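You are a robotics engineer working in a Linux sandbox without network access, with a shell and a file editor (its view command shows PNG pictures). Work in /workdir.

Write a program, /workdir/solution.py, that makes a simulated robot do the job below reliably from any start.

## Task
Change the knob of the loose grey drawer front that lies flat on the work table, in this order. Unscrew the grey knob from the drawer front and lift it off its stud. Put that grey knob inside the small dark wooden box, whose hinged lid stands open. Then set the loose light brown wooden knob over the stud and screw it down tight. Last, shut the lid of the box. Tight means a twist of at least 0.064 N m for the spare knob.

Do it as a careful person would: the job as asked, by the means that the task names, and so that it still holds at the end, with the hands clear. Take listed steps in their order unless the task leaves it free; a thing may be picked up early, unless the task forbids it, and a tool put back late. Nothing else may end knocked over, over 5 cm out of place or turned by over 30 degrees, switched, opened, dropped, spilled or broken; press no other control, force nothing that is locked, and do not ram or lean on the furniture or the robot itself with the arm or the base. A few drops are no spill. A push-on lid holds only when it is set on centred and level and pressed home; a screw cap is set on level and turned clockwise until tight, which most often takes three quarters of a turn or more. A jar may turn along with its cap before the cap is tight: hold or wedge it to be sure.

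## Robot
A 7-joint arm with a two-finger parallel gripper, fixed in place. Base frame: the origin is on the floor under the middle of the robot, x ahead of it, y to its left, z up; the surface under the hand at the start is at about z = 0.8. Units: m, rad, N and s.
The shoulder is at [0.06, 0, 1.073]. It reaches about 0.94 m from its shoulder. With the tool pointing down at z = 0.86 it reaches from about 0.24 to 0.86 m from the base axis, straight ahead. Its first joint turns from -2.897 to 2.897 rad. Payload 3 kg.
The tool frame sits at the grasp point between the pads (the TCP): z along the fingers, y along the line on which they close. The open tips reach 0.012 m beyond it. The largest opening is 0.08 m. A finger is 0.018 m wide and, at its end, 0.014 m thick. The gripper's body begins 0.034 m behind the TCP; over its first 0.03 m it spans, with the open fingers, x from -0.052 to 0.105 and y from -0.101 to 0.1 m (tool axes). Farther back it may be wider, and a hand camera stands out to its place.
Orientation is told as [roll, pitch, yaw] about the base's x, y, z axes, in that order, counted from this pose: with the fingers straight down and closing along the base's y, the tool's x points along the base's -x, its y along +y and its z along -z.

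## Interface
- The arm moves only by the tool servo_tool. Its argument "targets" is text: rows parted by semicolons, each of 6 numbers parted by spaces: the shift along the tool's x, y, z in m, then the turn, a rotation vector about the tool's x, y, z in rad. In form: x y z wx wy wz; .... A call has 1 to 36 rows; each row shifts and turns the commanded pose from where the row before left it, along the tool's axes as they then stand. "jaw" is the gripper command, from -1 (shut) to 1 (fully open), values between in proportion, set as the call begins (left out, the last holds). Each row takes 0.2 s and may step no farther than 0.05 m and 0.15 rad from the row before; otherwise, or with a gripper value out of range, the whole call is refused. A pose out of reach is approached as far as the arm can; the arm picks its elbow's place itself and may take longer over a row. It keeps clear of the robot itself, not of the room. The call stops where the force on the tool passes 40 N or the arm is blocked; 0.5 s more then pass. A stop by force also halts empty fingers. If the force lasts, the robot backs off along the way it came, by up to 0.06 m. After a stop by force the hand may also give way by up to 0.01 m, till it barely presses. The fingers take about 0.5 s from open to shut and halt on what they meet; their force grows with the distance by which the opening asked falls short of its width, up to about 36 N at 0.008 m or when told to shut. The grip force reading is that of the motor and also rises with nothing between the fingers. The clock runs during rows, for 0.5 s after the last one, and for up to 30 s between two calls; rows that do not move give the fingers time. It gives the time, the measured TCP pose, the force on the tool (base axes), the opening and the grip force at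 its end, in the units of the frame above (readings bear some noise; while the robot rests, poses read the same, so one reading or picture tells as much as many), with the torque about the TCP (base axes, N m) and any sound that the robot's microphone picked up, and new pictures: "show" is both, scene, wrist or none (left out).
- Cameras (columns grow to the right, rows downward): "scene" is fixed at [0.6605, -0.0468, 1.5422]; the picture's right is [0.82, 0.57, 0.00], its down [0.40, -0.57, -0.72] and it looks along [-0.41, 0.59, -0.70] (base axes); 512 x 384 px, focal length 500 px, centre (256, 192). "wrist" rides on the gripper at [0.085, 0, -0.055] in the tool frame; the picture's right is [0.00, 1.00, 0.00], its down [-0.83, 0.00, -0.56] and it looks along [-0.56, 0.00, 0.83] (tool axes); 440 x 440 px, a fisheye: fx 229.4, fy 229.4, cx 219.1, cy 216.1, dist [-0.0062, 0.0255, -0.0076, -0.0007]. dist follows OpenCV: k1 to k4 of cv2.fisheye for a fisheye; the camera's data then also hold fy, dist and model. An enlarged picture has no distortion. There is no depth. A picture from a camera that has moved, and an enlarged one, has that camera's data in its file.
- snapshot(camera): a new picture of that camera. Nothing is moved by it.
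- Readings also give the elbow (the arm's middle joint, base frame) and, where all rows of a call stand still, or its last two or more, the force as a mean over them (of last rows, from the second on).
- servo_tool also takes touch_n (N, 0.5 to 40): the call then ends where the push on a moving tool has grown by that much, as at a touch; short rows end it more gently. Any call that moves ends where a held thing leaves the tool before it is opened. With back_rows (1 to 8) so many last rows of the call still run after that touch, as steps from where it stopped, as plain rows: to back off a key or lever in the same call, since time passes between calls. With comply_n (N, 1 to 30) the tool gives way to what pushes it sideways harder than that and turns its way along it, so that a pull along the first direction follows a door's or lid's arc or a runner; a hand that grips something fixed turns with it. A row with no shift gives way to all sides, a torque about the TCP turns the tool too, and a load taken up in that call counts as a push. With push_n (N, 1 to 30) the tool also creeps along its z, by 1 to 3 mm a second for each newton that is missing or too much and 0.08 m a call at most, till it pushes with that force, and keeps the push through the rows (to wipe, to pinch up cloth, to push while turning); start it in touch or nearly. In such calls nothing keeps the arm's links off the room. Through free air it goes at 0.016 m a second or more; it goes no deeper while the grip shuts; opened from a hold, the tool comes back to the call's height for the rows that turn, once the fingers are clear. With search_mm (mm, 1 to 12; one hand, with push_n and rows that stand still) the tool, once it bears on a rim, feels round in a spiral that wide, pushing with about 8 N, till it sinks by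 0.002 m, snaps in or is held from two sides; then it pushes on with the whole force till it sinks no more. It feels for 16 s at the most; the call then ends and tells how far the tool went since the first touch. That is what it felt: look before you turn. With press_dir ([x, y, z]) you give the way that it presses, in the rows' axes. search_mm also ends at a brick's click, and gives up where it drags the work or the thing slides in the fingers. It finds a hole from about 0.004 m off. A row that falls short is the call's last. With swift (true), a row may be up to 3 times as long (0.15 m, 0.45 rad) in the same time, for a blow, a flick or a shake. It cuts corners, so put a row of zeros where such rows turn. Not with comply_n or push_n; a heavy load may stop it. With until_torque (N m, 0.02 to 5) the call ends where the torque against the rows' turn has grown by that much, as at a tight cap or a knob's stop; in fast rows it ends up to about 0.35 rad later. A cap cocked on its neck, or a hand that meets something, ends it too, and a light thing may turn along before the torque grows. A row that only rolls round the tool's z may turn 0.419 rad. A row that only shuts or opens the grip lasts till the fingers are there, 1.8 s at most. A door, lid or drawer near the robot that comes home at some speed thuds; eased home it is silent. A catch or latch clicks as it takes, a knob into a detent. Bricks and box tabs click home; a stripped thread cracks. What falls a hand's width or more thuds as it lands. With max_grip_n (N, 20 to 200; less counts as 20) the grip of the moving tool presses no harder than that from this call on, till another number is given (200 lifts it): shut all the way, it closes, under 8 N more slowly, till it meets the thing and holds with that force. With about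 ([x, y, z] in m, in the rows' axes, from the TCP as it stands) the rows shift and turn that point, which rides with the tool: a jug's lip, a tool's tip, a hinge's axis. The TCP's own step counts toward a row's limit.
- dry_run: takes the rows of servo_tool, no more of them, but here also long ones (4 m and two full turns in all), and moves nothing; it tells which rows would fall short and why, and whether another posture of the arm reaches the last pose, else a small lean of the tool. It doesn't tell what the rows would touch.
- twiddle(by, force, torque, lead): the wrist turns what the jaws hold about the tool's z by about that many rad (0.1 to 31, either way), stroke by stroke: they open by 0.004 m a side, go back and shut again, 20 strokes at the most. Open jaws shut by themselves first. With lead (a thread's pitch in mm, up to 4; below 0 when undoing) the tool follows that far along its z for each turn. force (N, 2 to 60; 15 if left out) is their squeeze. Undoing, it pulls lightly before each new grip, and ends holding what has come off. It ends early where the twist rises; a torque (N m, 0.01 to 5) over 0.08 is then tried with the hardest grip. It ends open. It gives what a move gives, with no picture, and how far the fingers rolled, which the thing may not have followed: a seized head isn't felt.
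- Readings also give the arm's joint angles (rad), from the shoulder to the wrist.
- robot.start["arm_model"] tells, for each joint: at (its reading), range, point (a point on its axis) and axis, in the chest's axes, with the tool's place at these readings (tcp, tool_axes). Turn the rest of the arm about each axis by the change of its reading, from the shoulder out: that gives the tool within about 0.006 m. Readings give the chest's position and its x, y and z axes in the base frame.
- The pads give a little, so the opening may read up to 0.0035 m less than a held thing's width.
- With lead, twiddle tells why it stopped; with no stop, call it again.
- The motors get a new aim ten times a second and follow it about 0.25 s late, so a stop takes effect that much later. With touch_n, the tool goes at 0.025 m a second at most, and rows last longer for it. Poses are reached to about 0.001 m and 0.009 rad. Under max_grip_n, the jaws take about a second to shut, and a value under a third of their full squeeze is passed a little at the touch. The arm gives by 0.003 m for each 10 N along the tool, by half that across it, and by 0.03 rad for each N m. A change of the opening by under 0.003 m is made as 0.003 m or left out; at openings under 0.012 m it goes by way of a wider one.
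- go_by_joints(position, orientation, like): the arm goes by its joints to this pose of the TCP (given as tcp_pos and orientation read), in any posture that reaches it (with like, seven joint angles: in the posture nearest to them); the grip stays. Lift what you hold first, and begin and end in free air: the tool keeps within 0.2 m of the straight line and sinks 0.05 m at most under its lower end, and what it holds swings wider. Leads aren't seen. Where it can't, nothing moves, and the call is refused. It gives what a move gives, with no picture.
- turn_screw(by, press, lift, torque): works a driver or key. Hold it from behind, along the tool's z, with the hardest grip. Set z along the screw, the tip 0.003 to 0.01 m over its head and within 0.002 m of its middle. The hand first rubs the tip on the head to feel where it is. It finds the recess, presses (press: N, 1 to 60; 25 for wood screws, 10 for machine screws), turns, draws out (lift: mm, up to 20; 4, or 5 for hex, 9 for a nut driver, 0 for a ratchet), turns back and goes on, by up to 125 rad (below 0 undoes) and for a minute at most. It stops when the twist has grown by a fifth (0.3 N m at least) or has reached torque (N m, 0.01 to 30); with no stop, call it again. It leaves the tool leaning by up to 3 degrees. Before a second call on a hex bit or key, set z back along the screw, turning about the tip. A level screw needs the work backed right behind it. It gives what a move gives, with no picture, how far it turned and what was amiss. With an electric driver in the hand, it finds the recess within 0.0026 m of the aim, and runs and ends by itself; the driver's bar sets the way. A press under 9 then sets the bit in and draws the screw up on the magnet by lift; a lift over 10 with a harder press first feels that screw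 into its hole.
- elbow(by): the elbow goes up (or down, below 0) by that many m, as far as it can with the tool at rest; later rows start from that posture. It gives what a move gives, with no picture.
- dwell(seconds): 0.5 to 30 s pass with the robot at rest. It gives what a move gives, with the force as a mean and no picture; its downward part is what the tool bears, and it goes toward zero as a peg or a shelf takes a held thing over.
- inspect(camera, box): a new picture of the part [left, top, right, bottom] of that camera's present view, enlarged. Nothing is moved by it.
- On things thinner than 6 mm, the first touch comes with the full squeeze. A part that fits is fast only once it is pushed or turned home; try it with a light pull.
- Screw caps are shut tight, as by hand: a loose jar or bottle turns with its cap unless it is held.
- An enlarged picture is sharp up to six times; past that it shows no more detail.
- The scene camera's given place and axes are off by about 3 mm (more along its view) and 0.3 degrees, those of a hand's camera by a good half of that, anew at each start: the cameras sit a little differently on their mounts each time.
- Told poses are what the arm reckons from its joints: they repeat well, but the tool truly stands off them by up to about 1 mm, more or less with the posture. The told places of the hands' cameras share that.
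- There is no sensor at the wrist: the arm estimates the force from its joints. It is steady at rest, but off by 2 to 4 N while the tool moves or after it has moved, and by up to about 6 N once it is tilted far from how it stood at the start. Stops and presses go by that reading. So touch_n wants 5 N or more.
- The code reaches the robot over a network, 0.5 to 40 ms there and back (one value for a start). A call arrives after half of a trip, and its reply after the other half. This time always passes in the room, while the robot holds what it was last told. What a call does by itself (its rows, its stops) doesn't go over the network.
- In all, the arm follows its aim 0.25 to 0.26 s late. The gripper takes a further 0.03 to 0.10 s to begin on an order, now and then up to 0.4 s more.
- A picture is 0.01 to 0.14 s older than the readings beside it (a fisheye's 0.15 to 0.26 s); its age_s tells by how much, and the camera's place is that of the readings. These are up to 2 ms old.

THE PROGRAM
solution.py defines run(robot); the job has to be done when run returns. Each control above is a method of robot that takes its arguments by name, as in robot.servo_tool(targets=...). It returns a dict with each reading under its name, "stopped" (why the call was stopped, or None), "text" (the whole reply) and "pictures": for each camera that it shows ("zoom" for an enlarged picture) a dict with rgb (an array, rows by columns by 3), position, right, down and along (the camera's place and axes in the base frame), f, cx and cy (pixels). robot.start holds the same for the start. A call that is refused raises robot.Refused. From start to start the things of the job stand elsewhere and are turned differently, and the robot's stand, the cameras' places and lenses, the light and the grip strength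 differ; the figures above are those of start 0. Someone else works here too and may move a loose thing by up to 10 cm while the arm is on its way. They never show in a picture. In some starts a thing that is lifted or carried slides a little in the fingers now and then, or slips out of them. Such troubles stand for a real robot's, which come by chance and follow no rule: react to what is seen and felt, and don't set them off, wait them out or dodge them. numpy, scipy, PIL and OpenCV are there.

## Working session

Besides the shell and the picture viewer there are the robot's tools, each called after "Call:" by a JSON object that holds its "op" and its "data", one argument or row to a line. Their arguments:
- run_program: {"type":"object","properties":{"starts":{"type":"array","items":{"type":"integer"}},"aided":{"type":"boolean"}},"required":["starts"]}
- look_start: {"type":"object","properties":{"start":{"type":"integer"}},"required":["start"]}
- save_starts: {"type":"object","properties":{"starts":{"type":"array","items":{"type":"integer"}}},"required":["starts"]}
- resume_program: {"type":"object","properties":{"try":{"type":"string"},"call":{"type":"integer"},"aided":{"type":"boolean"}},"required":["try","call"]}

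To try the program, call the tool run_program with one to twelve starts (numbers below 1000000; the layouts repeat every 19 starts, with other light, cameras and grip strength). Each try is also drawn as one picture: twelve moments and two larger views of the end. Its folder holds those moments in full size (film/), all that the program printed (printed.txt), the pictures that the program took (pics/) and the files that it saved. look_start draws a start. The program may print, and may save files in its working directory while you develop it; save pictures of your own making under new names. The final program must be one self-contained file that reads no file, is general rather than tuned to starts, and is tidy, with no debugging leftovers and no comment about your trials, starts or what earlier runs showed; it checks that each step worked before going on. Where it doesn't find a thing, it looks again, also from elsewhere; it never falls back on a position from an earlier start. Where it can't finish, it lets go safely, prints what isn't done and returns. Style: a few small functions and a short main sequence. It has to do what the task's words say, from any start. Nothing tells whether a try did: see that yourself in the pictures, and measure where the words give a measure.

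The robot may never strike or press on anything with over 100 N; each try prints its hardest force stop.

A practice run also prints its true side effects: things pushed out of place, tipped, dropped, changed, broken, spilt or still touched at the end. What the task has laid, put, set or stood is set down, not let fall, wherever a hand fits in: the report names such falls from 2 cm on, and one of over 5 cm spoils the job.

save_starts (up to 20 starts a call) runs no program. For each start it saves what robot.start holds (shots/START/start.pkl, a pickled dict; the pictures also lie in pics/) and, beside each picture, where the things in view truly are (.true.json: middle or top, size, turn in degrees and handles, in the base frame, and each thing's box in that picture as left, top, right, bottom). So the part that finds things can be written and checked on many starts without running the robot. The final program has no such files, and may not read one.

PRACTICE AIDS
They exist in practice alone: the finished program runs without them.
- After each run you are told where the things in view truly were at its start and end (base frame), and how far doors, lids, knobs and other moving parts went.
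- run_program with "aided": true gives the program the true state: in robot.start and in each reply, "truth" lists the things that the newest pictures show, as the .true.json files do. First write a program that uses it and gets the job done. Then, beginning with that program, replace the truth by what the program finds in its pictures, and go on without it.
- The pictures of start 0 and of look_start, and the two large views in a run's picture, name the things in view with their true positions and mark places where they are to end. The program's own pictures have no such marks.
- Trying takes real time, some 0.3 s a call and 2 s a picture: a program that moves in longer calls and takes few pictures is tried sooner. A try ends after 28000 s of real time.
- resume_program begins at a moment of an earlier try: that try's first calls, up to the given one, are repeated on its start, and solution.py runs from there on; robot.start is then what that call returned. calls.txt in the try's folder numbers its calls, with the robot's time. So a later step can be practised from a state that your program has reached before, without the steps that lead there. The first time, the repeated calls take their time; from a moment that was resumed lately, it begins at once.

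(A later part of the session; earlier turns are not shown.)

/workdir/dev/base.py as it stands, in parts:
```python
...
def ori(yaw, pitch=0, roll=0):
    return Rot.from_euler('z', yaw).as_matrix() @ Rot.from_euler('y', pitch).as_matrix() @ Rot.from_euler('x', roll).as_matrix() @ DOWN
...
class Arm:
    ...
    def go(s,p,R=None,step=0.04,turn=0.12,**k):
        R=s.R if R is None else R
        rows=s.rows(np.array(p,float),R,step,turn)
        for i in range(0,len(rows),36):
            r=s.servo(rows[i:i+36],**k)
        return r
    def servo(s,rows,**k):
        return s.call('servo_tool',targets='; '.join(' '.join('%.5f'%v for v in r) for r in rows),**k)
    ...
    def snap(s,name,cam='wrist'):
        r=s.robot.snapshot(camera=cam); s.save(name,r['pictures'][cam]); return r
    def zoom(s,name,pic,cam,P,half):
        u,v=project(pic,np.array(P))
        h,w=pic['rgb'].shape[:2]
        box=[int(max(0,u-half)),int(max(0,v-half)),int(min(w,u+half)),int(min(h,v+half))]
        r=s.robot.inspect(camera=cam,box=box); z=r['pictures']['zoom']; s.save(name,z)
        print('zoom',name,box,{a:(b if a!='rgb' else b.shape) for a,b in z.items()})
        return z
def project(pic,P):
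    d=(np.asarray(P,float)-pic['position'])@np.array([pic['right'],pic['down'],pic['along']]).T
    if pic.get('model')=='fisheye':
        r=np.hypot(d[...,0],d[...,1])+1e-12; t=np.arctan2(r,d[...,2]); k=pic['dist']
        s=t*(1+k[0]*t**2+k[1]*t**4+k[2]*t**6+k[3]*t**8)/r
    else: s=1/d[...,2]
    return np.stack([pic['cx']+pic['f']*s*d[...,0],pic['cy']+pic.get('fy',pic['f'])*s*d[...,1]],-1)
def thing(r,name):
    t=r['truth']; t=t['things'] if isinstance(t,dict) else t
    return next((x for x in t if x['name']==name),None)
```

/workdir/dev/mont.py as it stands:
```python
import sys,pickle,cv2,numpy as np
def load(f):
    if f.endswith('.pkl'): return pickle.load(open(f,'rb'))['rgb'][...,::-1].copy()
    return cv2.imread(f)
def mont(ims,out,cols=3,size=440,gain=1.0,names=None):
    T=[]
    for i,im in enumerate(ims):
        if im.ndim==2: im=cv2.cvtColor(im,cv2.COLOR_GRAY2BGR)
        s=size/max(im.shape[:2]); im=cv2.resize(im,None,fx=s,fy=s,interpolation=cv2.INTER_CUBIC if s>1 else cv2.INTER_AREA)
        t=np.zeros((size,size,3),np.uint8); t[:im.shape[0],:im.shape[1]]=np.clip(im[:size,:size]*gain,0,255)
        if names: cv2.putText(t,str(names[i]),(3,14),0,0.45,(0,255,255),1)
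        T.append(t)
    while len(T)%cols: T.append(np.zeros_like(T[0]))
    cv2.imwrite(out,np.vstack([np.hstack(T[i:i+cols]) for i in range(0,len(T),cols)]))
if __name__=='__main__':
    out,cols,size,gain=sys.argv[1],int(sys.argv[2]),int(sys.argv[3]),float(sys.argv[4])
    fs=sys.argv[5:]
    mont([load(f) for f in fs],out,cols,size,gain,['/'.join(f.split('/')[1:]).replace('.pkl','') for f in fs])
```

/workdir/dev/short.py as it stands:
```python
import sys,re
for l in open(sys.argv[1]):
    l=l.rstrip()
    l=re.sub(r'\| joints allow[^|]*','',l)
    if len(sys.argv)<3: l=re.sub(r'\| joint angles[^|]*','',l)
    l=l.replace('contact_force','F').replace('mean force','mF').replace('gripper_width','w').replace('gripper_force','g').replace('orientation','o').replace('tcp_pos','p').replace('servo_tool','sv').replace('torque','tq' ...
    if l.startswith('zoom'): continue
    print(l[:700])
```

```bash
cd /workdir; R=runs/008_start0; python3 dev/short.py $R/printed.txt | cut -c1-330; tail -1 $R/calls.txt; python3 dev/mont.py pics/m.png 3 400 1.5 $R/b1.pkl $R/b1z.pkl $R/b2.pkl $R/b2z.pkl $R/sz.pkl $(ls $R/pics/*scene.png | tail -1)
```

```text
sv {} -> t: 642.6 | p: [0.2509 0.5829 1.0495] | o: [0.002 -0.003 1.915] | F: [0.7 0.2 0.0] | tq: [0.1 0.0 0.11] | w: 0.0536 | g: 0.0 
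sv {'jaw': 0.25} -> t: 644.6 | p: [0.4567 0.4348 1.0433] | o: [0.002 -0.003 2.536] | F: [1.4 -1.4 0.7] | tq: [0.1 0.0 -0.06] | w: 0.0496 | g: 0.0 
sv {} -> t: 646.0 | p: [0.3579 0.5039 1.0417] | o: [-0.007 0.005 2.527] | F: [1.4 -0.3 0.8] | tq: [0.08 0.08 0.09] | w: 0.0496 | g: 0.0 
sv {'jaw': -1} -> t: 647.5 | p: [0.4358 0.4485 1.0176] | o: [0.002 -0.005 2.526] | F: [1.1 -1.8 -0.8] | tq: [0.18 -0.03 0.01] | w: 0.0145 | g: 0.1 
sv {} -> t: 649.2 | p: [0.4381 0.4484 0.9643] | o: [0.005 0.004 2.534] | F: [1.2 -0.4 1.1] | tq: [0.13 0.08 0.03] | w: 0.0 | g: 27.7 
sv {} -> t: 651.0 | p: [0.4583 0.4332 0.97] | o: [-0.005 -0.002 2.534] | F: [-0.8 1.1 2.3] | tq: [-0.08 -0.09 0.02] | w: 0.0 | g: 27.8 
   T 90.2 ([0.518 0.392 0.837] 55.0 0)
sv {} -> t: 652.3 | p: [0.4722 0.4238 0.9719] | o: [0.003 0.002 2.529] | F: [-0.4 0.9 -2.3] | tq: [-0.11 -0.05 0.1] | w: 0.0 | g: 28.1 
   T 79.0 ([0.518 0.392 0.837] 55.0 0)
sv {} -> t: 653.7 | p: [0.485 0.4142 0.9719] | o: [0.003 0.002 2.527] | F: [0.1 1.8 0.4] | tq: [-0.12 0.11 0.0] | w: 0.0 | g: 27.9 
   T 68.5 ([0.518 0.392 0.837] 55.0 0)
sv {} -> t: 655.0 | p: [0.4991 0.4042 0.9687] | o: [-0.004 -0.002 2.538] | F: [-0.2 0.2 0.1] | tq: [-0.14 -0.09 0.05] | w: 0.0 | g: 27.6 | heard: thud
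   T -0.0 ([0.518 0.392 0.837] 55.0 0)
sv {} -> t: 656.8 | p: [0.5193 0.3919 0.9569] | o: [-0.004 -0.002 2.529] | F: [0.4 0.5 0.6] | tq: [-0.19 -0.17 0.09] | w: 0.0 | g: 27.9 
   T -0.0 ([0.518 0.392 0.837] 55.0 0)
dwell {'seconds': 2} -> t: 659.3 | p: [0.5192 0.3919 0.9569] | o: [-0.004 -0.002 2.529] | F: [0.4 0.5 0.6] | mF: [0.42 0.46 0.55] | tq: [-0.18 -0.17 0.09] | w: 0.0 | g: 28.0 
   T -0.0 ([0.518 0.392 0.837] 55.0 0)
464 659.4 s snapshot
```

View /workdir/pics/m.png

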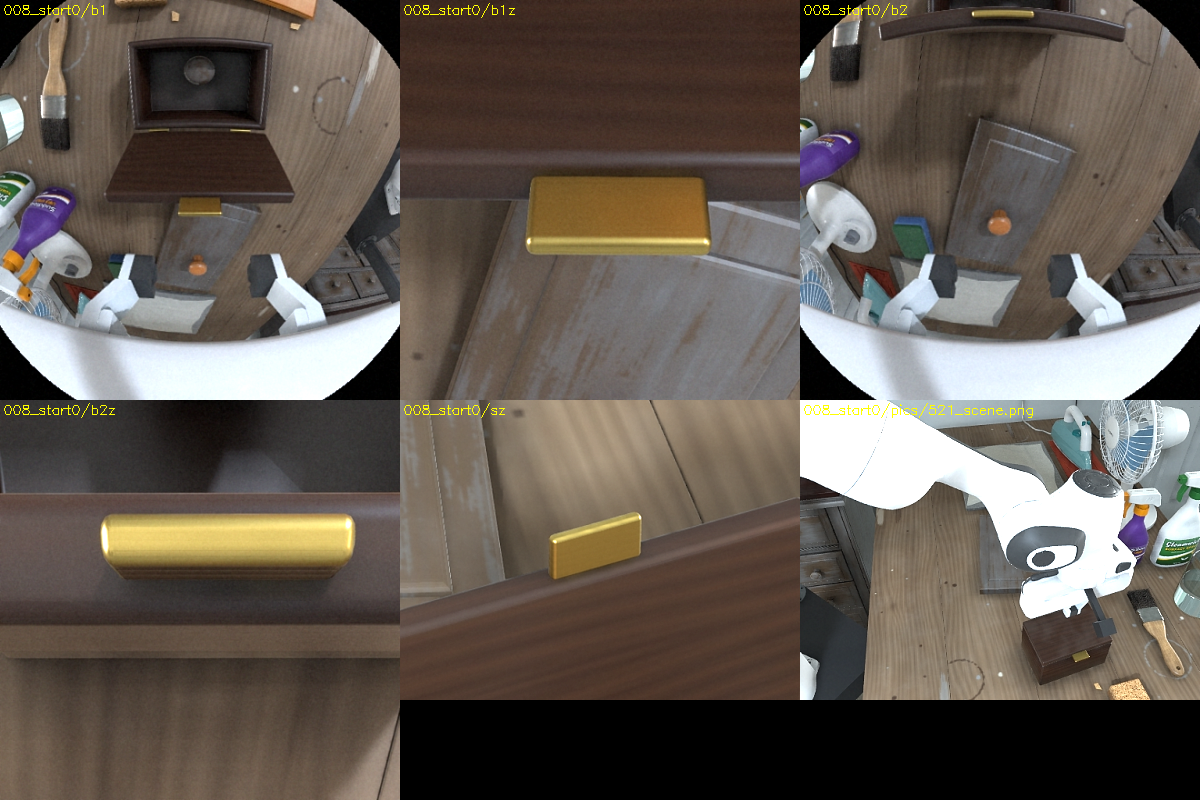

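```bash
cd /workdir; cat > dev/meas.py <<'E'
import sys; sys.path.insert(0,'dev')
from base import *
def ray(pic,u,v):
    d=np.array([pic['right'],pic['down'],pic['along']]).T@[(u-pic['cx'])/pic['f'],(v-pic['cy'])/pic['f'],1]
    return pic['position'],d/np.linalg.norm(d)
def tri(rs):
    A=sum(np.eye(3)-np.outer(d,d) for o,d in rs); b=sum((np.eye(3)-np.outer(d,d))@o for o,d in rs)
    return np.linalg.solve(A,b)
L=lambda f: pickle.load(open(f,'rb'))
if __name__=='__main__':
    a=L('runs/008_start0/b1z.pkl'); b=L('runs/008_start0/b2z.pkl')
    n=np.array([0.82,-0.574,0]); up=np.array([0,0,1.]); H=np.array([0.476,0.421,0.875]); t=np.radians(100); ax=np.cross(up,n)
    M=np.array([np.cos(t)*n+np.sin(t)*up,-np.sin(t)*n+np.cos(t)*up,ax])
    k=1.1
    for p,q in [((126,243),(102,520-400)),((310,243),(354,520-400)),((218,243),(228,120))]:
        P=tri([ray(a,p[0]*k,p[1]*k),ray(b,q[0]*k,q[1]*k)]); print(P,M@(P-H))
    for name,pic,px in [('tab root',a,(218,177)),('lid in edge',a,(218,157)),('lid out edge',a,(100,199))]:
        o,d=ray(pic,px[0]*k,px[1]*k)
        print(name,[np.round(M@(o+d*((v-M[1]@(o-H))/(M[1]@d))-H),4) for v in (0.001,0.004,0.013)])
E
python3 dev/meas.py
cat > dev/e8.py <<'E'
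def tr(a,cam='wrist'):
    r=a.robot.snapshot(camera=cam)
    l=thing(r,'keepsake box lid'); b=thing(r,'keepsake box')
    print('   T',l and l['now'],b and (b['centre'],b['yaw'],b['tilt']))
    return r
def run(robot):
    a=Arm(robot)
    Z=np.zeros(6)
    B=np.array([0.518,0.392,0.8]); n=np.array([0.82,-0.574,0]); up=np.array([0,0,1.])
    H=np.array([0.476,0.421,0.875])
    psi=np.arctan2(-n[1],-n[0])
    def L(deg,u,v):
        t=np.radians(deg); return H+u*(np.cos(t)*n+np.sin(t)*up)+v*(-np.sin(t)*n+np.cos(t)*up)
    a.go([a.p[0],a.p[1],1.05])
    a.go(L(100,.11,.005)+[0,0,.06],ori(psi),jaw=0.25)
    U,V=.118,.005
    a.go(L(100,U,V),ori(psi),step=0.01); a.go(L(100,U,V),ori(psi))
    a.servo([Z]*3,jaw=-1,max_grip_n=20); tr(a)
    r=a.snap('b1'); a.zoom('b1z',r['pictures']['wrist'],'wrist',L(100,.11,.005),80)
    ds=[100,80,60,40,20,10,5,2,0]
    for d0,d1 in zip(ds,ds[1:]):
        R=ori(psi); P=[L(d,U,V) for d in np.linspace(d0,d1,6)]
        a.servo([np.r_[R.T@(q-p),0,0,0] for p,q in zip(P,P[1:])]); tr(a)
        if d1 in(40,0): r=a.snap('c%d'%d1); a.zoom('cz%d'%d1,r['pictures']['wrist'],'wrist',a.p,80)
    a.servo([Z]*3,jaw=0.25); tr(a)
    a.go(a.p+[0,0,.12]); tr(a); a.snap('d')
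E
cat dev/base.py dev/e8.py > solution.py
```

```text
[0.46077756 0.44627862 0.98965471] [0.11760002 0.00667267 0.01199079]
[0.44398071 0.42249475 0.98952021] [ 0.11748865  0.00681566 -0.01715338]
[0.45237823 0.43439305 0.98959197] [ 0.11754954  0.00674771 -0.00257659]
tab root [array([ 0.1084,  0.001 , -0.0023]), array([ 0.1054,  0.004 , -0.0023]), array([ 0.0964,  0.013 , -0.0024])]
lid in edge [array([ 0.1037,  0.001 , -0.0023]), array([ 0.1006,  0.004 , -0.0023]), array([ 0.0911,  0.013 , -0.0025])]
lid out edge [array([0.1134, 0.001 , 0.0164]), array([0.1105, 0.004 , 0.0169]), array([0.1019, 0.013 , 0.0185])]
```

Call:
{"op": "resume_program", "data": {
  "try": "007_start0",
  "call": 441,
  "aided": true
}}

```text
start 0: the program ran to its end; ended at 665 s after 33 calls; force stops 0; side effects: none; picture: runs/009_start0/film.png
truly, at the start (base frame, m): spare drawer front middle [0.251, 0.583, 0.82], turned 135.0 degrees; wooden knob middle [0.251, 0.583, 0.845], turned 135.0 degrees; keepsake box middle [0.518, 0.392, 0.837], turned 55.0 degrees; keepsake box lid middle [0.464, 0.43, 0.925], turned to 100.0 degrees (shut 0.0, open 100.0); linen spray bottle trigger middle [0.495, 0.707, 0.98], turned to -0.0 degrees (shut 0.0, open 20.0)
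truly, at the end (base frame, m): spare drawer front middle [0.25, 0.583, 0.82], turned 127.0 degrees; keepsake box middle [0.522, 0.389, 0.837], turned 55.0 degrees; keepsake box lid middle [0.523, 0.389, 0.882], turned to -0.0 degrees (shut 0.0, open 100.0); wood chip middle [0.611, 0.364, 0.802], turned 150.0 degrees; sanding block middle [0.693, 0.353, 0.815], turned 140.0 degrees; wood chip middle [0.518, 0.232, 0.802], turned 62.0 degrees; pine offcut middle [0.661, 0.166, 0.809], turned 135.0 degrees; paint brush middle [0.661, 0.562, 0.808], turned 133.0 degrees; palm sander middle [0.847, 0.274, 0.865], turned -45.0 degrees; lid middle [0.806, 0.594, 0.899], turned -45.0 degrees; stirring stick middle [0.873, 0.435, 0.802], turned 138.0 degrees; paint jar middle [0.806, 0.594, 0.851], turned -45.0 degrees; rinsing jar middle [0.711, 0.689, 0.867], turned 45.0 degrees; linen spray bottle middle [0.516, 0.728, 0.912], turned 45.0 degrees; surface cleaner bottle trigger middle [0.589, 0.773, 1.025], turned to -0.0 degrees (shut 0.0, open 20.0); spare knob middle [0.25, 0.583, 0.845], turned -171.0 degrees
truly, parts that move: keepsake box lid turns from 0 (shut) to 100 (open) degrees: 100 at the start, -0 to 100 on the way, -0 at the end; linen spray bottle trigger turns from 0 (shut) to 20 (open) degrees: -0 at the start, -0 to -0 on the way, -0 at the end; desk fan speed dial turns from 0 (shut) to 120 (open) degrees: 0 at the start, 0 to 0 on the way, 0 at the end; desk fan vanes turns from 0 (shut) to 180 (open) degrees: 0 at the start, 0 to 0 on the way, 0 at the end; surface cleaner bottle trigger turns from 0 (shut) to 20 (open) degrees: -0 at the start, -0 to -0 on the way, -0 at the end
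0.8, 1.7] | torque: [0.22, 0.08, 0.08] | gripper_width: 0.0299 | gripper_force: 20.6 | joint angles: [0.208, 0.471, 0.428, 1.932, -0.26, 0.792, -1.756] | joints allow a turn about the tool's z of: [4.538, -2.269]
   T 5.6 ([0.521, 0.39, 0.837], 55.0, 0)
servo_tool {} -> t: 658.9 | tcp_pos: [0.572, 0.3543, 0.8904] | orientation: [0.0, -0.002, 2.534] | contact_force: [2.8, -0.3, 0.5] | torque: [0.13, 0.04, 0.15] | gripper_width: 0.0299 | gripper_force: 21.1 | joint angles: [0.211, 0.492, 0.419, 1.93, -0.276, 0.775, -1.749] | joints allow a turn about the tool's z of: [4.538, -2.269] | heard: thud
   T 0.4 ([0.522, 0.389, 0.837], 55.0, 0)
servo_tool {} -> t: 660.5 | tcp_pos: [0.5717, 0.3543, 0.8895] | orientation: [0.0, -0.003, 2.534] | contact_force: [-1.3, -1.3, 11.1] | torque: [-0.03, 0.13, 0.16] | gripper_width: 0.0298 | gripper_force: 20.8 | joint angles: [0.209, 0.494, 0.419, 1.93, -0.274, 0.775, -1.752] | joints allow a turn about the tool's z of: [4.538, -2.269]
   T -0.0 ([0.522, 0.389, 0.837], 55.0, 0)
servo_tool {} -> t: 662.0 | tcp_pos: [0.5722, 0.3545, 0.8874] | orientation: [-0.004, -0.002, 2.536] | contact_force: [-3.8, -2.1, 15.7] | torque: [0.14, -0.15, 0.21] | gripper_width: 0.0297 | gripper_force: 20.4 | joint angles: [0.211, 0.497, 0.417, 1.93, -0.279, 0.768, -1.751] | joints allow a turn about the tool's z of: [4.538, -2.269]
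   T -0.0 ([0.522, 0.389, 0.837], 55.0, 0)
zoom cz0 [135, 224, 295, 384] {'position': array([0.6411, 0.3044, 0.9437]), 'right': array([-0.5697, -0.8219, -0.0029]), 'down': array([-0.6795,  0.469 ,  0.5641]), 'along': array([-0.4623,  0.3233, -0.8257]), 'f': 481.6, 'cx': 232.2, 'cy': -16.9, 'age_s': 0.166, 'rgb': (440, 440, 3)}
servo_tool {'jaw': 0.25} -> t: 663.9 | tcp_pos: [0.5721, 0.3544, 0.8874] | orientation: [-0.001, -0.004, 2.534] | contact_force: [-0.7, 1.8, 0.5] | mean force: [-0.77, 1.73, 0.67] | torque: [0.11, -0.25, 0.02] | gripper_width: 0.0498 | gripper_force: 0.0 | joint angles: [0.209, 0.497, 0.419, 1.93, -0.276, 0.77, -1.752] | joints allow a turn about the tool's z of: [4.538, -2.269]
   T -0.0 ([0.522, 0.389, 0.837], 55.0, 0)
servo_tool {} -> t: 665.2 | tcp_pos: [0.5715, 0.354, 1.0005] | orientation: [-0.001, -0.004, 2.534] | contact_force: [1.0, 0.9, -0.9] | torque: [0.01, 0.07, 0.09] | gripper_width: 0.0498 | gripper_force: 0.0 | joint angles: [0.162, 0.323, 0.482, 1.869, -0.171, 0.991, -1.819] | joints allow a turn about the tool's z of: [4.014, -2.269]
   T -0.0 ([0.522, 0.389, 0.837], 55.0, 0)
```

```bash
cd /workdir; R=runs/009_start0; python3 dev/short.py $R/printed.txt | cut -c1-330; tail -1 $R/calls.txt; python3 dev/mont.py pics/m.png 4 330 1.5 $R/b1z.pkl $R/cz40.pkl $R/cz0.pkl $R/d.pkl
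```

```text
sv {} -> t: 642.6 | p: [0.251 0.5832 1.0502] | o: [0.002 -0.004 1.915] | F: [0.7 0.3 -0.2] | tq: [0.09 -0.02 0.09] | w: 0.0536 | g: 0.1 
sv {'jaw': 0.25} -> t: 644.6 | p: [0.4565 0.4343 1.0436] | o: [0.002 -0.004 2.536] | F: [1.0 -1.6 0.9] | tq: [0.13 0.0 -0.07] | w: 0.0496 | g: 0.0 
sv {} -> t: 646.3 | p: [0.4557 0.4361 0.989] | o: [0.0 0.009 2.522] | F: [0.8 0.1 0.6] | tq: [0.04 -0.04 0.11] | w: 0.0496 | g: 0.2 
sv {} -> t: 647.0 | p: [0.4549 0.4354 0.9916] | o: [-0.004 0.0 2.53] | F: [1.6 -0.2 0.1] | tq: [0.17 0.16 0.17] | w: 0.0496 | g: 0.1 
sv {'jaw': -1 'max_grip_n': 20} -> t: 649.0 | p: [0.455 0.4357 0.9916] | o: [-0.004 0.0 2.53] | F: [1.8 0.0 0.0] | mF: [1.73 -0.06 0.11] | tq: [0.25 0.11 0.1] | w: 0.0297 | g: 17.4 
   T 99.9 ([0.517 0.392 0.837] 55.0 0)
sv {} -> t: 650.6 | p: [0.4882 0.412 0.9931] | o: [-0.002 -0.002 2.53] | F: [-2.0 -2.1 3.0] | tq: [0.11 -0.09 0.01] | w: 0.0299 | g: 18.2 
   T 79.0 ([0.517 0.392 0.837] 55.0 0)
sv {} -> t: 652.1 | p: [0.5202 0.3899 0.9799] | o: [-0.002 -0.002 2.532] | F: [1.0 -0.8 0.5] | tq: [-0.01 0.31 0.14] | w: 0.0299 | g: 18.2 
   T 57.9 ([0.517 0.392 0.837] 55.0 0)
sv {} -> t: 653.7 | p: [0.5467 0.3716 0.9552] | o: [0.0 -0.007 2.533] | F: [-0.3 2.6 0.2] | tq: [-0.01 0.11 0.01] | w: 0.0299 | g: 17.8 
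   T 37.5 ([0.519 0.391 0.837] 55.0 0)
sv {} -> t: 655.8 | p: [0.5645 0.3593 0.9202] | o: [-0.004 -0.009 2.534] | F: [0.4 1.5 -0.2] | tq: [0.03 -0.01 0.15] | w: 0.0298 | g: 21.0 
   T 16.3 ([0.52 0.391 0.837] 55.0 0)
sv {} -> t: 657.4 | p: [0.5698 0.3557 0.9004] | o: [0.0 -0.005 2.532] | F: [3.2 0.8 1.7] | tq: [0.22 0.08 0.08] | w: 0.0299 | g: 20.6 
   T 5.6 ([0.521 0.39 0.837] 55.0 0)
sv {} -> t: 658.9 | p: [0.572 0.3543 0.8904] | o: [0.0 -0.002 2.534] | F: [2.8 -0.3 0.5] | tq: [0.13 0.04 0.15] | w: 0.0299 | g: 21.1 | heard: thud
   T 0.4 ([0.522 0.389 0.837] 55.0 0)
sv {} -> t: 660.5 | p: [0.5717 0.3543 0.8895] | o: [0.0 -0.003 2.534] | F: [-1.3 -1.3 11.1] | tq: [-0.03 0.13 0.16] | w: 0.0298 | g: 20.8 
   T -0.0 ([0.522 0.389 0.837] 55.0 0)
sv {} -> t: 662.0 | p: [0.5722 0.3545 0.8874] | o: [-0.004 -0.002 2.536] | F: [-3.8 -2.1 15.7] | tq: [0.14 -0.15 0.21] | w: 0.0297 | g: 20.4 
   T -0.0 ([0.522 0.389 0.837] 55.0 0)
sv {'jaw': 0.25} -> t: 663.9 | p: [0.5721 0.3544 0.8874] | o: [-0.001 -0.004 2.534] | F: [-0.7 1.8 0.5] | mF: [-0.77 1.73 0.67] | tq: [0.11 -0.25 0.02] | w: 0.0498 | g: 0.0 
   T -0.0 ([0.522 0.389 0.837] 55.0 0)
sv {} -> t: 665.2 | p: [0.5715 0.354 1.0005] | o: [-0.001 -0.004 2.534] | F: [1.0 0.9 -0.9] | tq: [0.01 0.07 0.09] | w: 0.0498 | g: 0.0 
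   T -0.0 ([0.522 0.389 0.837] 55.0 0)
474 665.3 s snapshot
```

View /workdir/pics/m.png

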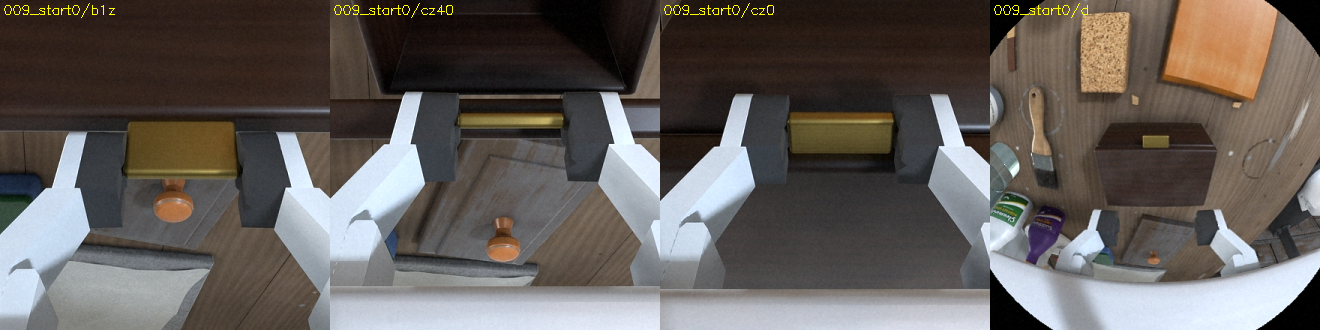

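```bash
cd /workdir; cat > dev/reach.py <<'E'
import sys,json; sys.path.insert(0,'dev')
from base import *
from mont import mont
ims=[];names=[]
for s in range(19):
    d=pickle.load(open(f'shots/{s}/start.pkl','rb'))
    T={t['name']:t for t in json.load(open(f'shots/{s}/pics/000_scene.true.json'))['things']}
    K=np.array(T['wooden knob']['centre']); y=np.radians(T['wooden knob']['yaw']-135)
    S=K+Rot.from_euler('z',y).apply([0.188,0.039,0]); S[2]=0.826
    B=np.array(T['keepsake box']['centre']); Hh=np.array(T['keepsake box lid']['pivot']); n=(B-Hh)[:2]; n/=np.linalg.norm(n)
    rel=(np.arctan2(-n[1],-n[0])-np.arctan2(B[1],B[0]-.06)+2.27)%(2*np.pi)-2.27
    print(s,S.round(3),'reach %.3f'%np.hypot(S[0]-.06,S[1]),'knob %.3f'%np.hypot(K[0]-.06,K[1]),'box %.3f'%np.hypot(B[0]-.06,B[1]),'box-spare %.3f'%np.linalg.norm((B-S)[:2]),'lid-spare %.3f'%np.linalg.norm((T['keepsake box lid']['handles'][0]-S)[:2]),'twist %.2f'%rel)
    p=d['pictures']['scene']; u,v=project(p,S); im=cv2.copyMakeBorder(p['rgb'][...,::-1].copy(),60,60,60,60,0); u=int(u)+60; v=int(v)+60
    cv2.circle(im,(u,v),1,(0,255,0),-1); ims.append(im[v-50:v+50,u-50:u+50]); names.append(s)
mont(ims,'pics/m.png',10,130,1.3,names)
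E
python3 dev/reach.py
```

```text
0 [0.439 0.622 0.826] reach 0.728 knob 0.613 box 0.603 box-spare 0.243 lid-spare 0.188 twist 1.83
1 [0.439 0.693 0.826] reach 0.790 knob 0.681 box 0.689 box-spare 0.222 lid-spare 0.244 twist 2.94
2 [0.404 0.658 0.826] reach 0.742 knob 0.638 box 0.627 box-spare 0.167 lid-spare 0.239 twist 3.66
3 [0.439 0.693 0.826] reach 0.790 knob 0.681 box 0.562 box-spare 0.276 lid-spare 0.223 twist 0.03
4 [0.51  0.693 0.826] reach 0.826 knob 0.705 box 0.560 box-spare 0.292 lid-spare 0.310 twist -1.18
5 [0.439 0.693 0.826] reach 0.790 knob 0.681 box 0.664 box-spare 0.211 lid-spare 0.281 twist 3.76
6 [0.439 0.693 0.826] reach 0.790 knob 0.681 box 0.733 box-spare 0.157 lid-spare 0.144 twist 2.44
7 [0.751 0.18  0.826] reach 0.713 knob 0.602 box 0.501 box-spare 0.307 lid-spare 0.278 twist -0.06
8 [0.439 0.693 0.826] reach 0.790 knob 0.681 box 0.506 box-spare 0.317 lid-spare 0.383 twist -1.99
9 [0.51  0.693 0.826] reach 0.826 knob 0.705 box 0.596 box-spare 0.262 lid-spare 0.241 twist -0.56
10 [0.474 0.658 0.826] reach 0.777 knob 0.659 box 0.499 box-spare 0.295 lid-spare 0.357 twist 2.87
11 [0.474 0.587 0.826] reach 0.718 knob 0.593 box 0.633 box-spare 0.187 lid-spare 0.263 twist -1.79
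12 [0.51  0.693 0.826] reach 0.826 knob 0.705 box 0.548 box-spare 0.345 lid-spare 0.375 twist 2.69
13 [0.475 0.658 0.826] reach 0.778 knob 0.659 box 0.653 box-spare 0.193 lid-spare 0.163 twist 1.94
14 [0.475 0.658 0.826] reach 0.778 knob 0.659 box 0.645 box-spare 0.199 lid-spare 0.144 twist 0.34
15 [0.439 0.622 0.826] reach 0.728 knob 0.613 box 0.631 box-spare 0.151 lid-spare 0.210 twist -1.34
16 [0.475 0.658 0.826] reach 0.778 knob 0.659 box 0.573 box-spare 0.296 lid-spare 0.347 twist -1.22
17 [0.474 0.658 0.826] reach 0.777 knob 0.659 box 0.572 box-spare 0.291 lid-spare 0.338 twist 3.09
18 [0.475 0.728 0.826] reach 0.838 knob 0.725 box 0.694 box-spare 0.235 lid-spare 0.261 twist 2.81
```

View /workdir/pics/m.png

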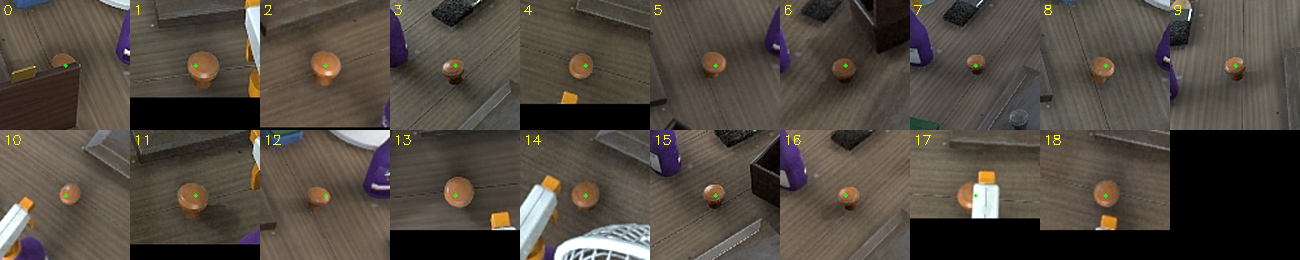

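```bash
cd /workdir; cat > dev/hand.py <<'E'
import cv2
import numpy as np
import pickle
from scipy.spatial.transform import Rotation

UP = np.array([0.0, 0.0, 1.0])
DOWN = np.diag([-1.0, 1.0, -1.0])
STILL = np.zeros(6)
SHOULDER = np.array([0.06, 0.0, 1.073])

def heading(a): return np.array([np.cos(a), np.sin(a), 0.0])
def bearing(p): return np.arctan2(p[1] - SHOULDER[1], p[0] - SHOULDER[0])
def wrap(a, about=0.0): return (a - about + np.pi) % (2 * np.pi) - np.pi + about
def attitude(yaw, lean=0.0): return Rotation.from_euler('yz', [-lean, yaw]).as_matrix() @ DOWN
def project(pic,P):
    d=(np.asarray(P,float)-pic['position'])@np.array([pic['right'],pic['down'],pic['along']]).T
    if pic.get('model')=='fisheye':
        r=np.hypot(d[...,0],d[...,1])+1e-12; t=np.arctan2(r,d[...,2]); k=pic['dist']
        s=t*(1+k[0]*t**2+k[1]*t**4+k[2]*t**6+k[3]*t**8)/r
    else: s=1/d[...,2]
    return np.stack([pic['cx']+pic['f']*s*d[...,0],pic['cy']+pic.get('fy',pic['f'])*s*d[...,1]],-1)
def brief(r):
    return ' | '.join(l for l in r['text'].split('\n') if not l.startswith(('chest','truth')))
class Hand:
    def __init__(self, robot):
        self.robot, self.state = robot, robot.start
        self.yaw, self.lean = robot.start['orientation'][2], 0.0
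        self.T={}; self.n=0; self.note(robot.start)
    @property
    def place(self): return np.array(self.state['tcp_pos'])
    @property
    def axes(self): return Rotation.from_euler('xyz', self.state['orientation']).as_matrix() @ DOWN
    def run(self, rows, **options):
        for i in range(0, len(rows), 36):
            text = ';'.join(' '.join(f'{v:.4f}' for v in row) for row in rows[i:i + 36])
            self.state = self.robot.servo_tool(targets=text, **options)
            print('sv',options,brief(self.state))
            if self.state['stopped']: return False
        return True
    def follow(self, poses, settle=0, **options):
        p, R, rows = self.place, self.axes, []
        for q, Q in poses:
            row = np.r_[R.T @ (q - p), Rotation.from_matrix(R.T @ Q).as_rotvec()].round(4)
            rows.append(row)
            p, R = p + R @ row[:3], R @ Rotation.from_rotvec(row[3:]).as_matrix()
        return self.run(rows + [STILL] * settle, **options)
    def move(self, to, yaw=None, lean=None, step=0.04, **options):
        a = np.r_[self.place, self.yaw, self.lean]
        b = np.r_[to, self.yaw if yaw is None else yaw, self.lean if lean is None else lean]
        n = int(max(np.linalg.norm((b - a)[:3]) / step, np.linalg.norm((b - a)[3:]) / 0.125)) + 1
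        self.yaw, self.lean = b[3:]
        return self.follow([(w[:3], attitude(*w[3:])) for w in np.linspace(a, b, n + 1)[1:]], **options)
    def note(self,r):
        for t in r.get('truth',[]):
            o=self.T.get(t['name'])
            if o and t['name']not in('wood chip','lid') and (np.linalg.norm(np.subtract(o['centre'],t['centre']))>0.004 or abs(o.get('tilt',0)-t.get('tilt',0))>2):
                print('   MOVED',t['name'],o['centre'],o.get('yaw'),'->',t['centre'],t.get('yaw'),t.get('tilt'),t.get('now'))
            self.T[t['name']]=t
    def keep(self,name,r,pic):
        self.note(r); self.n+=1
        pickle.dump(dict(pic,truth=dict(self.T),tcp=self.place,axes=self.axes,width=self.state['gripper_width']),open(name+'.pkl','wb'))
        print('   pic',name)
        return pic
    def look(self,name,camera='wrist'):
        r=self.robot.snapshot(camera=camera); pic=r['pictures'][camera]
        if camera=='wrist': self.last=pic
        return self.keep(name,r,pic)
    def zoom(self,name,P,radius):
        pic=self.last; u,v=project(pic,P); half=pic['f']*radius/np.linalg.norm(P-pic['position'])
        r=self.robot.inspect(camera='wrist',box=[int(x) for x in np.clip([u-half,v-half,u+half,v+half],0,440)])
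        return self.keep(name,r,r['pictures']['zoom'])
    def true(self,name): return np.array(self.T[name]['centre'])
def lean_for(p):
    r=np.linalg.norm((p-SHOULDER)[:2])
    for l in np.arange(0,0.8,0.02):
        if np.hypot(r-.207*np.sin(l)-.088*np.cos(l),p[2]+.207*np.cos(l)-.088*np.sin(l)-SHOULDER[2])<0.705: return l
    return l
E
cat > dev/q1.py <<'E'
def run(robot):
    h=Hand(robot)
    h.look('s0','scene')
    K=h.true('wooden knob'); az=bearing(K)
    h.move(SHOULDER*[1,1,0]+0.5*heading(az-0.15)+[0,0,1.15],az-0.15,settle=1)
    h.look('w0'); h.look('s1','scene')
    K=h.true('wooden knob')
    h.move(K+[0,0,.11],az,settle=2,jaw=0.6); h.look('g1'); K=h.true('wooden knob'); h.zoom('g1z',K,.04)
    h.move(K+[0,0,.035],az,settle=2,step=.02); h.look('g2'); K=h.true('wooden knob'); h.zoom('g2z',K,.035)
    h.move([K[0],K[1],1.05])
    def boxpose():
        B=h.true('keepsake box'); H=np.array(h.T['keepsake box lid']['pivot']); B[2]=0.8
        n=(B-H)*[1,1,0]; y=np.radians(h.T['keepsake box']['yaw'])+np.pi/2
        if heading(y)@n<0: y+=np.pi
        return B,heading(y),wrap(y+np.pi,bearing(B)+0.87)
    for i in range(2):
        B,n,psi=boxpose()
        h.move(B+0.015*n+[0,0,.25],psi,settle=2,jaw=0.1); h.look('b1')
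        if np.linalg.norm(boxpose()[0]-B)<0.004: break
    h.move(B+0.015*n+[0,0,.125],step=.02,settle=1); h.look('b2')
    if np.linalg.norm(boxpose()[0]-B)<0.004:
        h.move(B+0.015*n+[0,0,.06],step=.015)
        h.move(B+0.015*n+[0,0,.0435],step=.004,touch_n=7); h.look('b3s','scene')
    h.move([*h.place[:2],1.05],step=.03)
    S=h.true('spare knob') if 'spare knob' in h.T else K+Rotation.from_euler('z',np.radians(h.T['spare drawer front']['yaw']-135)).apply([.188,.039,-.028])
    az=bearing(S); l=lean_for(S+[0,0,.012]); print('lean',l)
    h.move(S-0.1*heading(az)+[0,0,.233],az,l,settle=1,jaw=0.6); h.look('k0')
    for i in range(2):
        S=h.true('spare knob'); az=bearing(S); l=lean_for(S+[0,0,.012]); G=S+[0,0,.012]
        h.move(G-0.09*attitude(az,l)[:,2]-0.015*heading(az),az,l,step=.025,settle=2); h.look('k1')
        if np.linalg.norm(h.true('spare knob')-S)<0.004: break
    h.zoom('k1z',S,.04)
    h.move(G-0.03*attitude(az,l)[:,2],step=.015,settle=1); h.look('k2');h.zoom('k2z',S,.035)
    h.move(G,step=.005,touch_n=8); h.move(G); h.look('k3s','scene')
    h.run([STILL],jaw=-1,max_grip_n=30)
    h.move(G+[0,0,.065],step=.015); h.look('k4'); h.zoom('k4z',h.place-[0,0,.012],.035)
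    K=h.true('wooden knob')
    h.move(K+[0,0,.06],step=.02,settle=1); h.look('k5'); h.zoom('k5z',h.place-[0,0,.012],.035)
    print('width',h.state['gripper_width'],'in hand',h.axes.T@(h.true('spare knob')-h.place),h.T['spare knob'])
    h.move(G+[0,0,.065],step=.02); h.look('k6')
    h.move(G,step=.005,touch_n=6); h.run([STILL],jaw=0.3)
    h.move(G-0.09*attitude(az,l)[:,2]); h.look('k7')
    h.move(S-0.1*heading(az)+[0,0,.233])
    for i in range(2):
        B,n,psi=boxpose(); H=B-0.051*n+[0,0,.075]
        def L(deg,u,v):
            t=np.radians(deg); return H+u*(np.cos(t)*n+np.sin(t)*UP)+v*(-np.sin(t)*n+np.cos(t)*UP)
        h.move(L(100,.11,.0068)+[0,0,.065],psi,0,settle=2,jaw=0.3); h.look('l1')
        if np.linalg.norm(boxpose()[0]-B)<0.004: break
    h.zoom('l1z',L(100,.11,.0068),.035)
    P=lambda d: L(d,.112,.0068)+[0,0,.006]
    h.move(P(100),step=.012,settle=1); h.move(P(100))
    h.run([STILL],jaw=-1,max_grip_n=20)
    R=attitude(psi)
    h.follow([(P(d),R) for d in np.linspace(100,10,24)]); h.look('l2')
    print('lid',h.T['keepsake box lid']['now'])
    h.follow([(P(d),R) for d in np.linspace(10,-1,36)],touch_n=6); h.look('l3')
    print('lid',h.T['keepsake box lid']['now'])
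    h.run([STILL],jaw=0.3)
    h.move(h.place+[0,0,.15]); h.look('l4'); h.look('l4s','scene')
E
cat dev/hand.py dev/q1.py > solution.py
```

```text
(no output)
```

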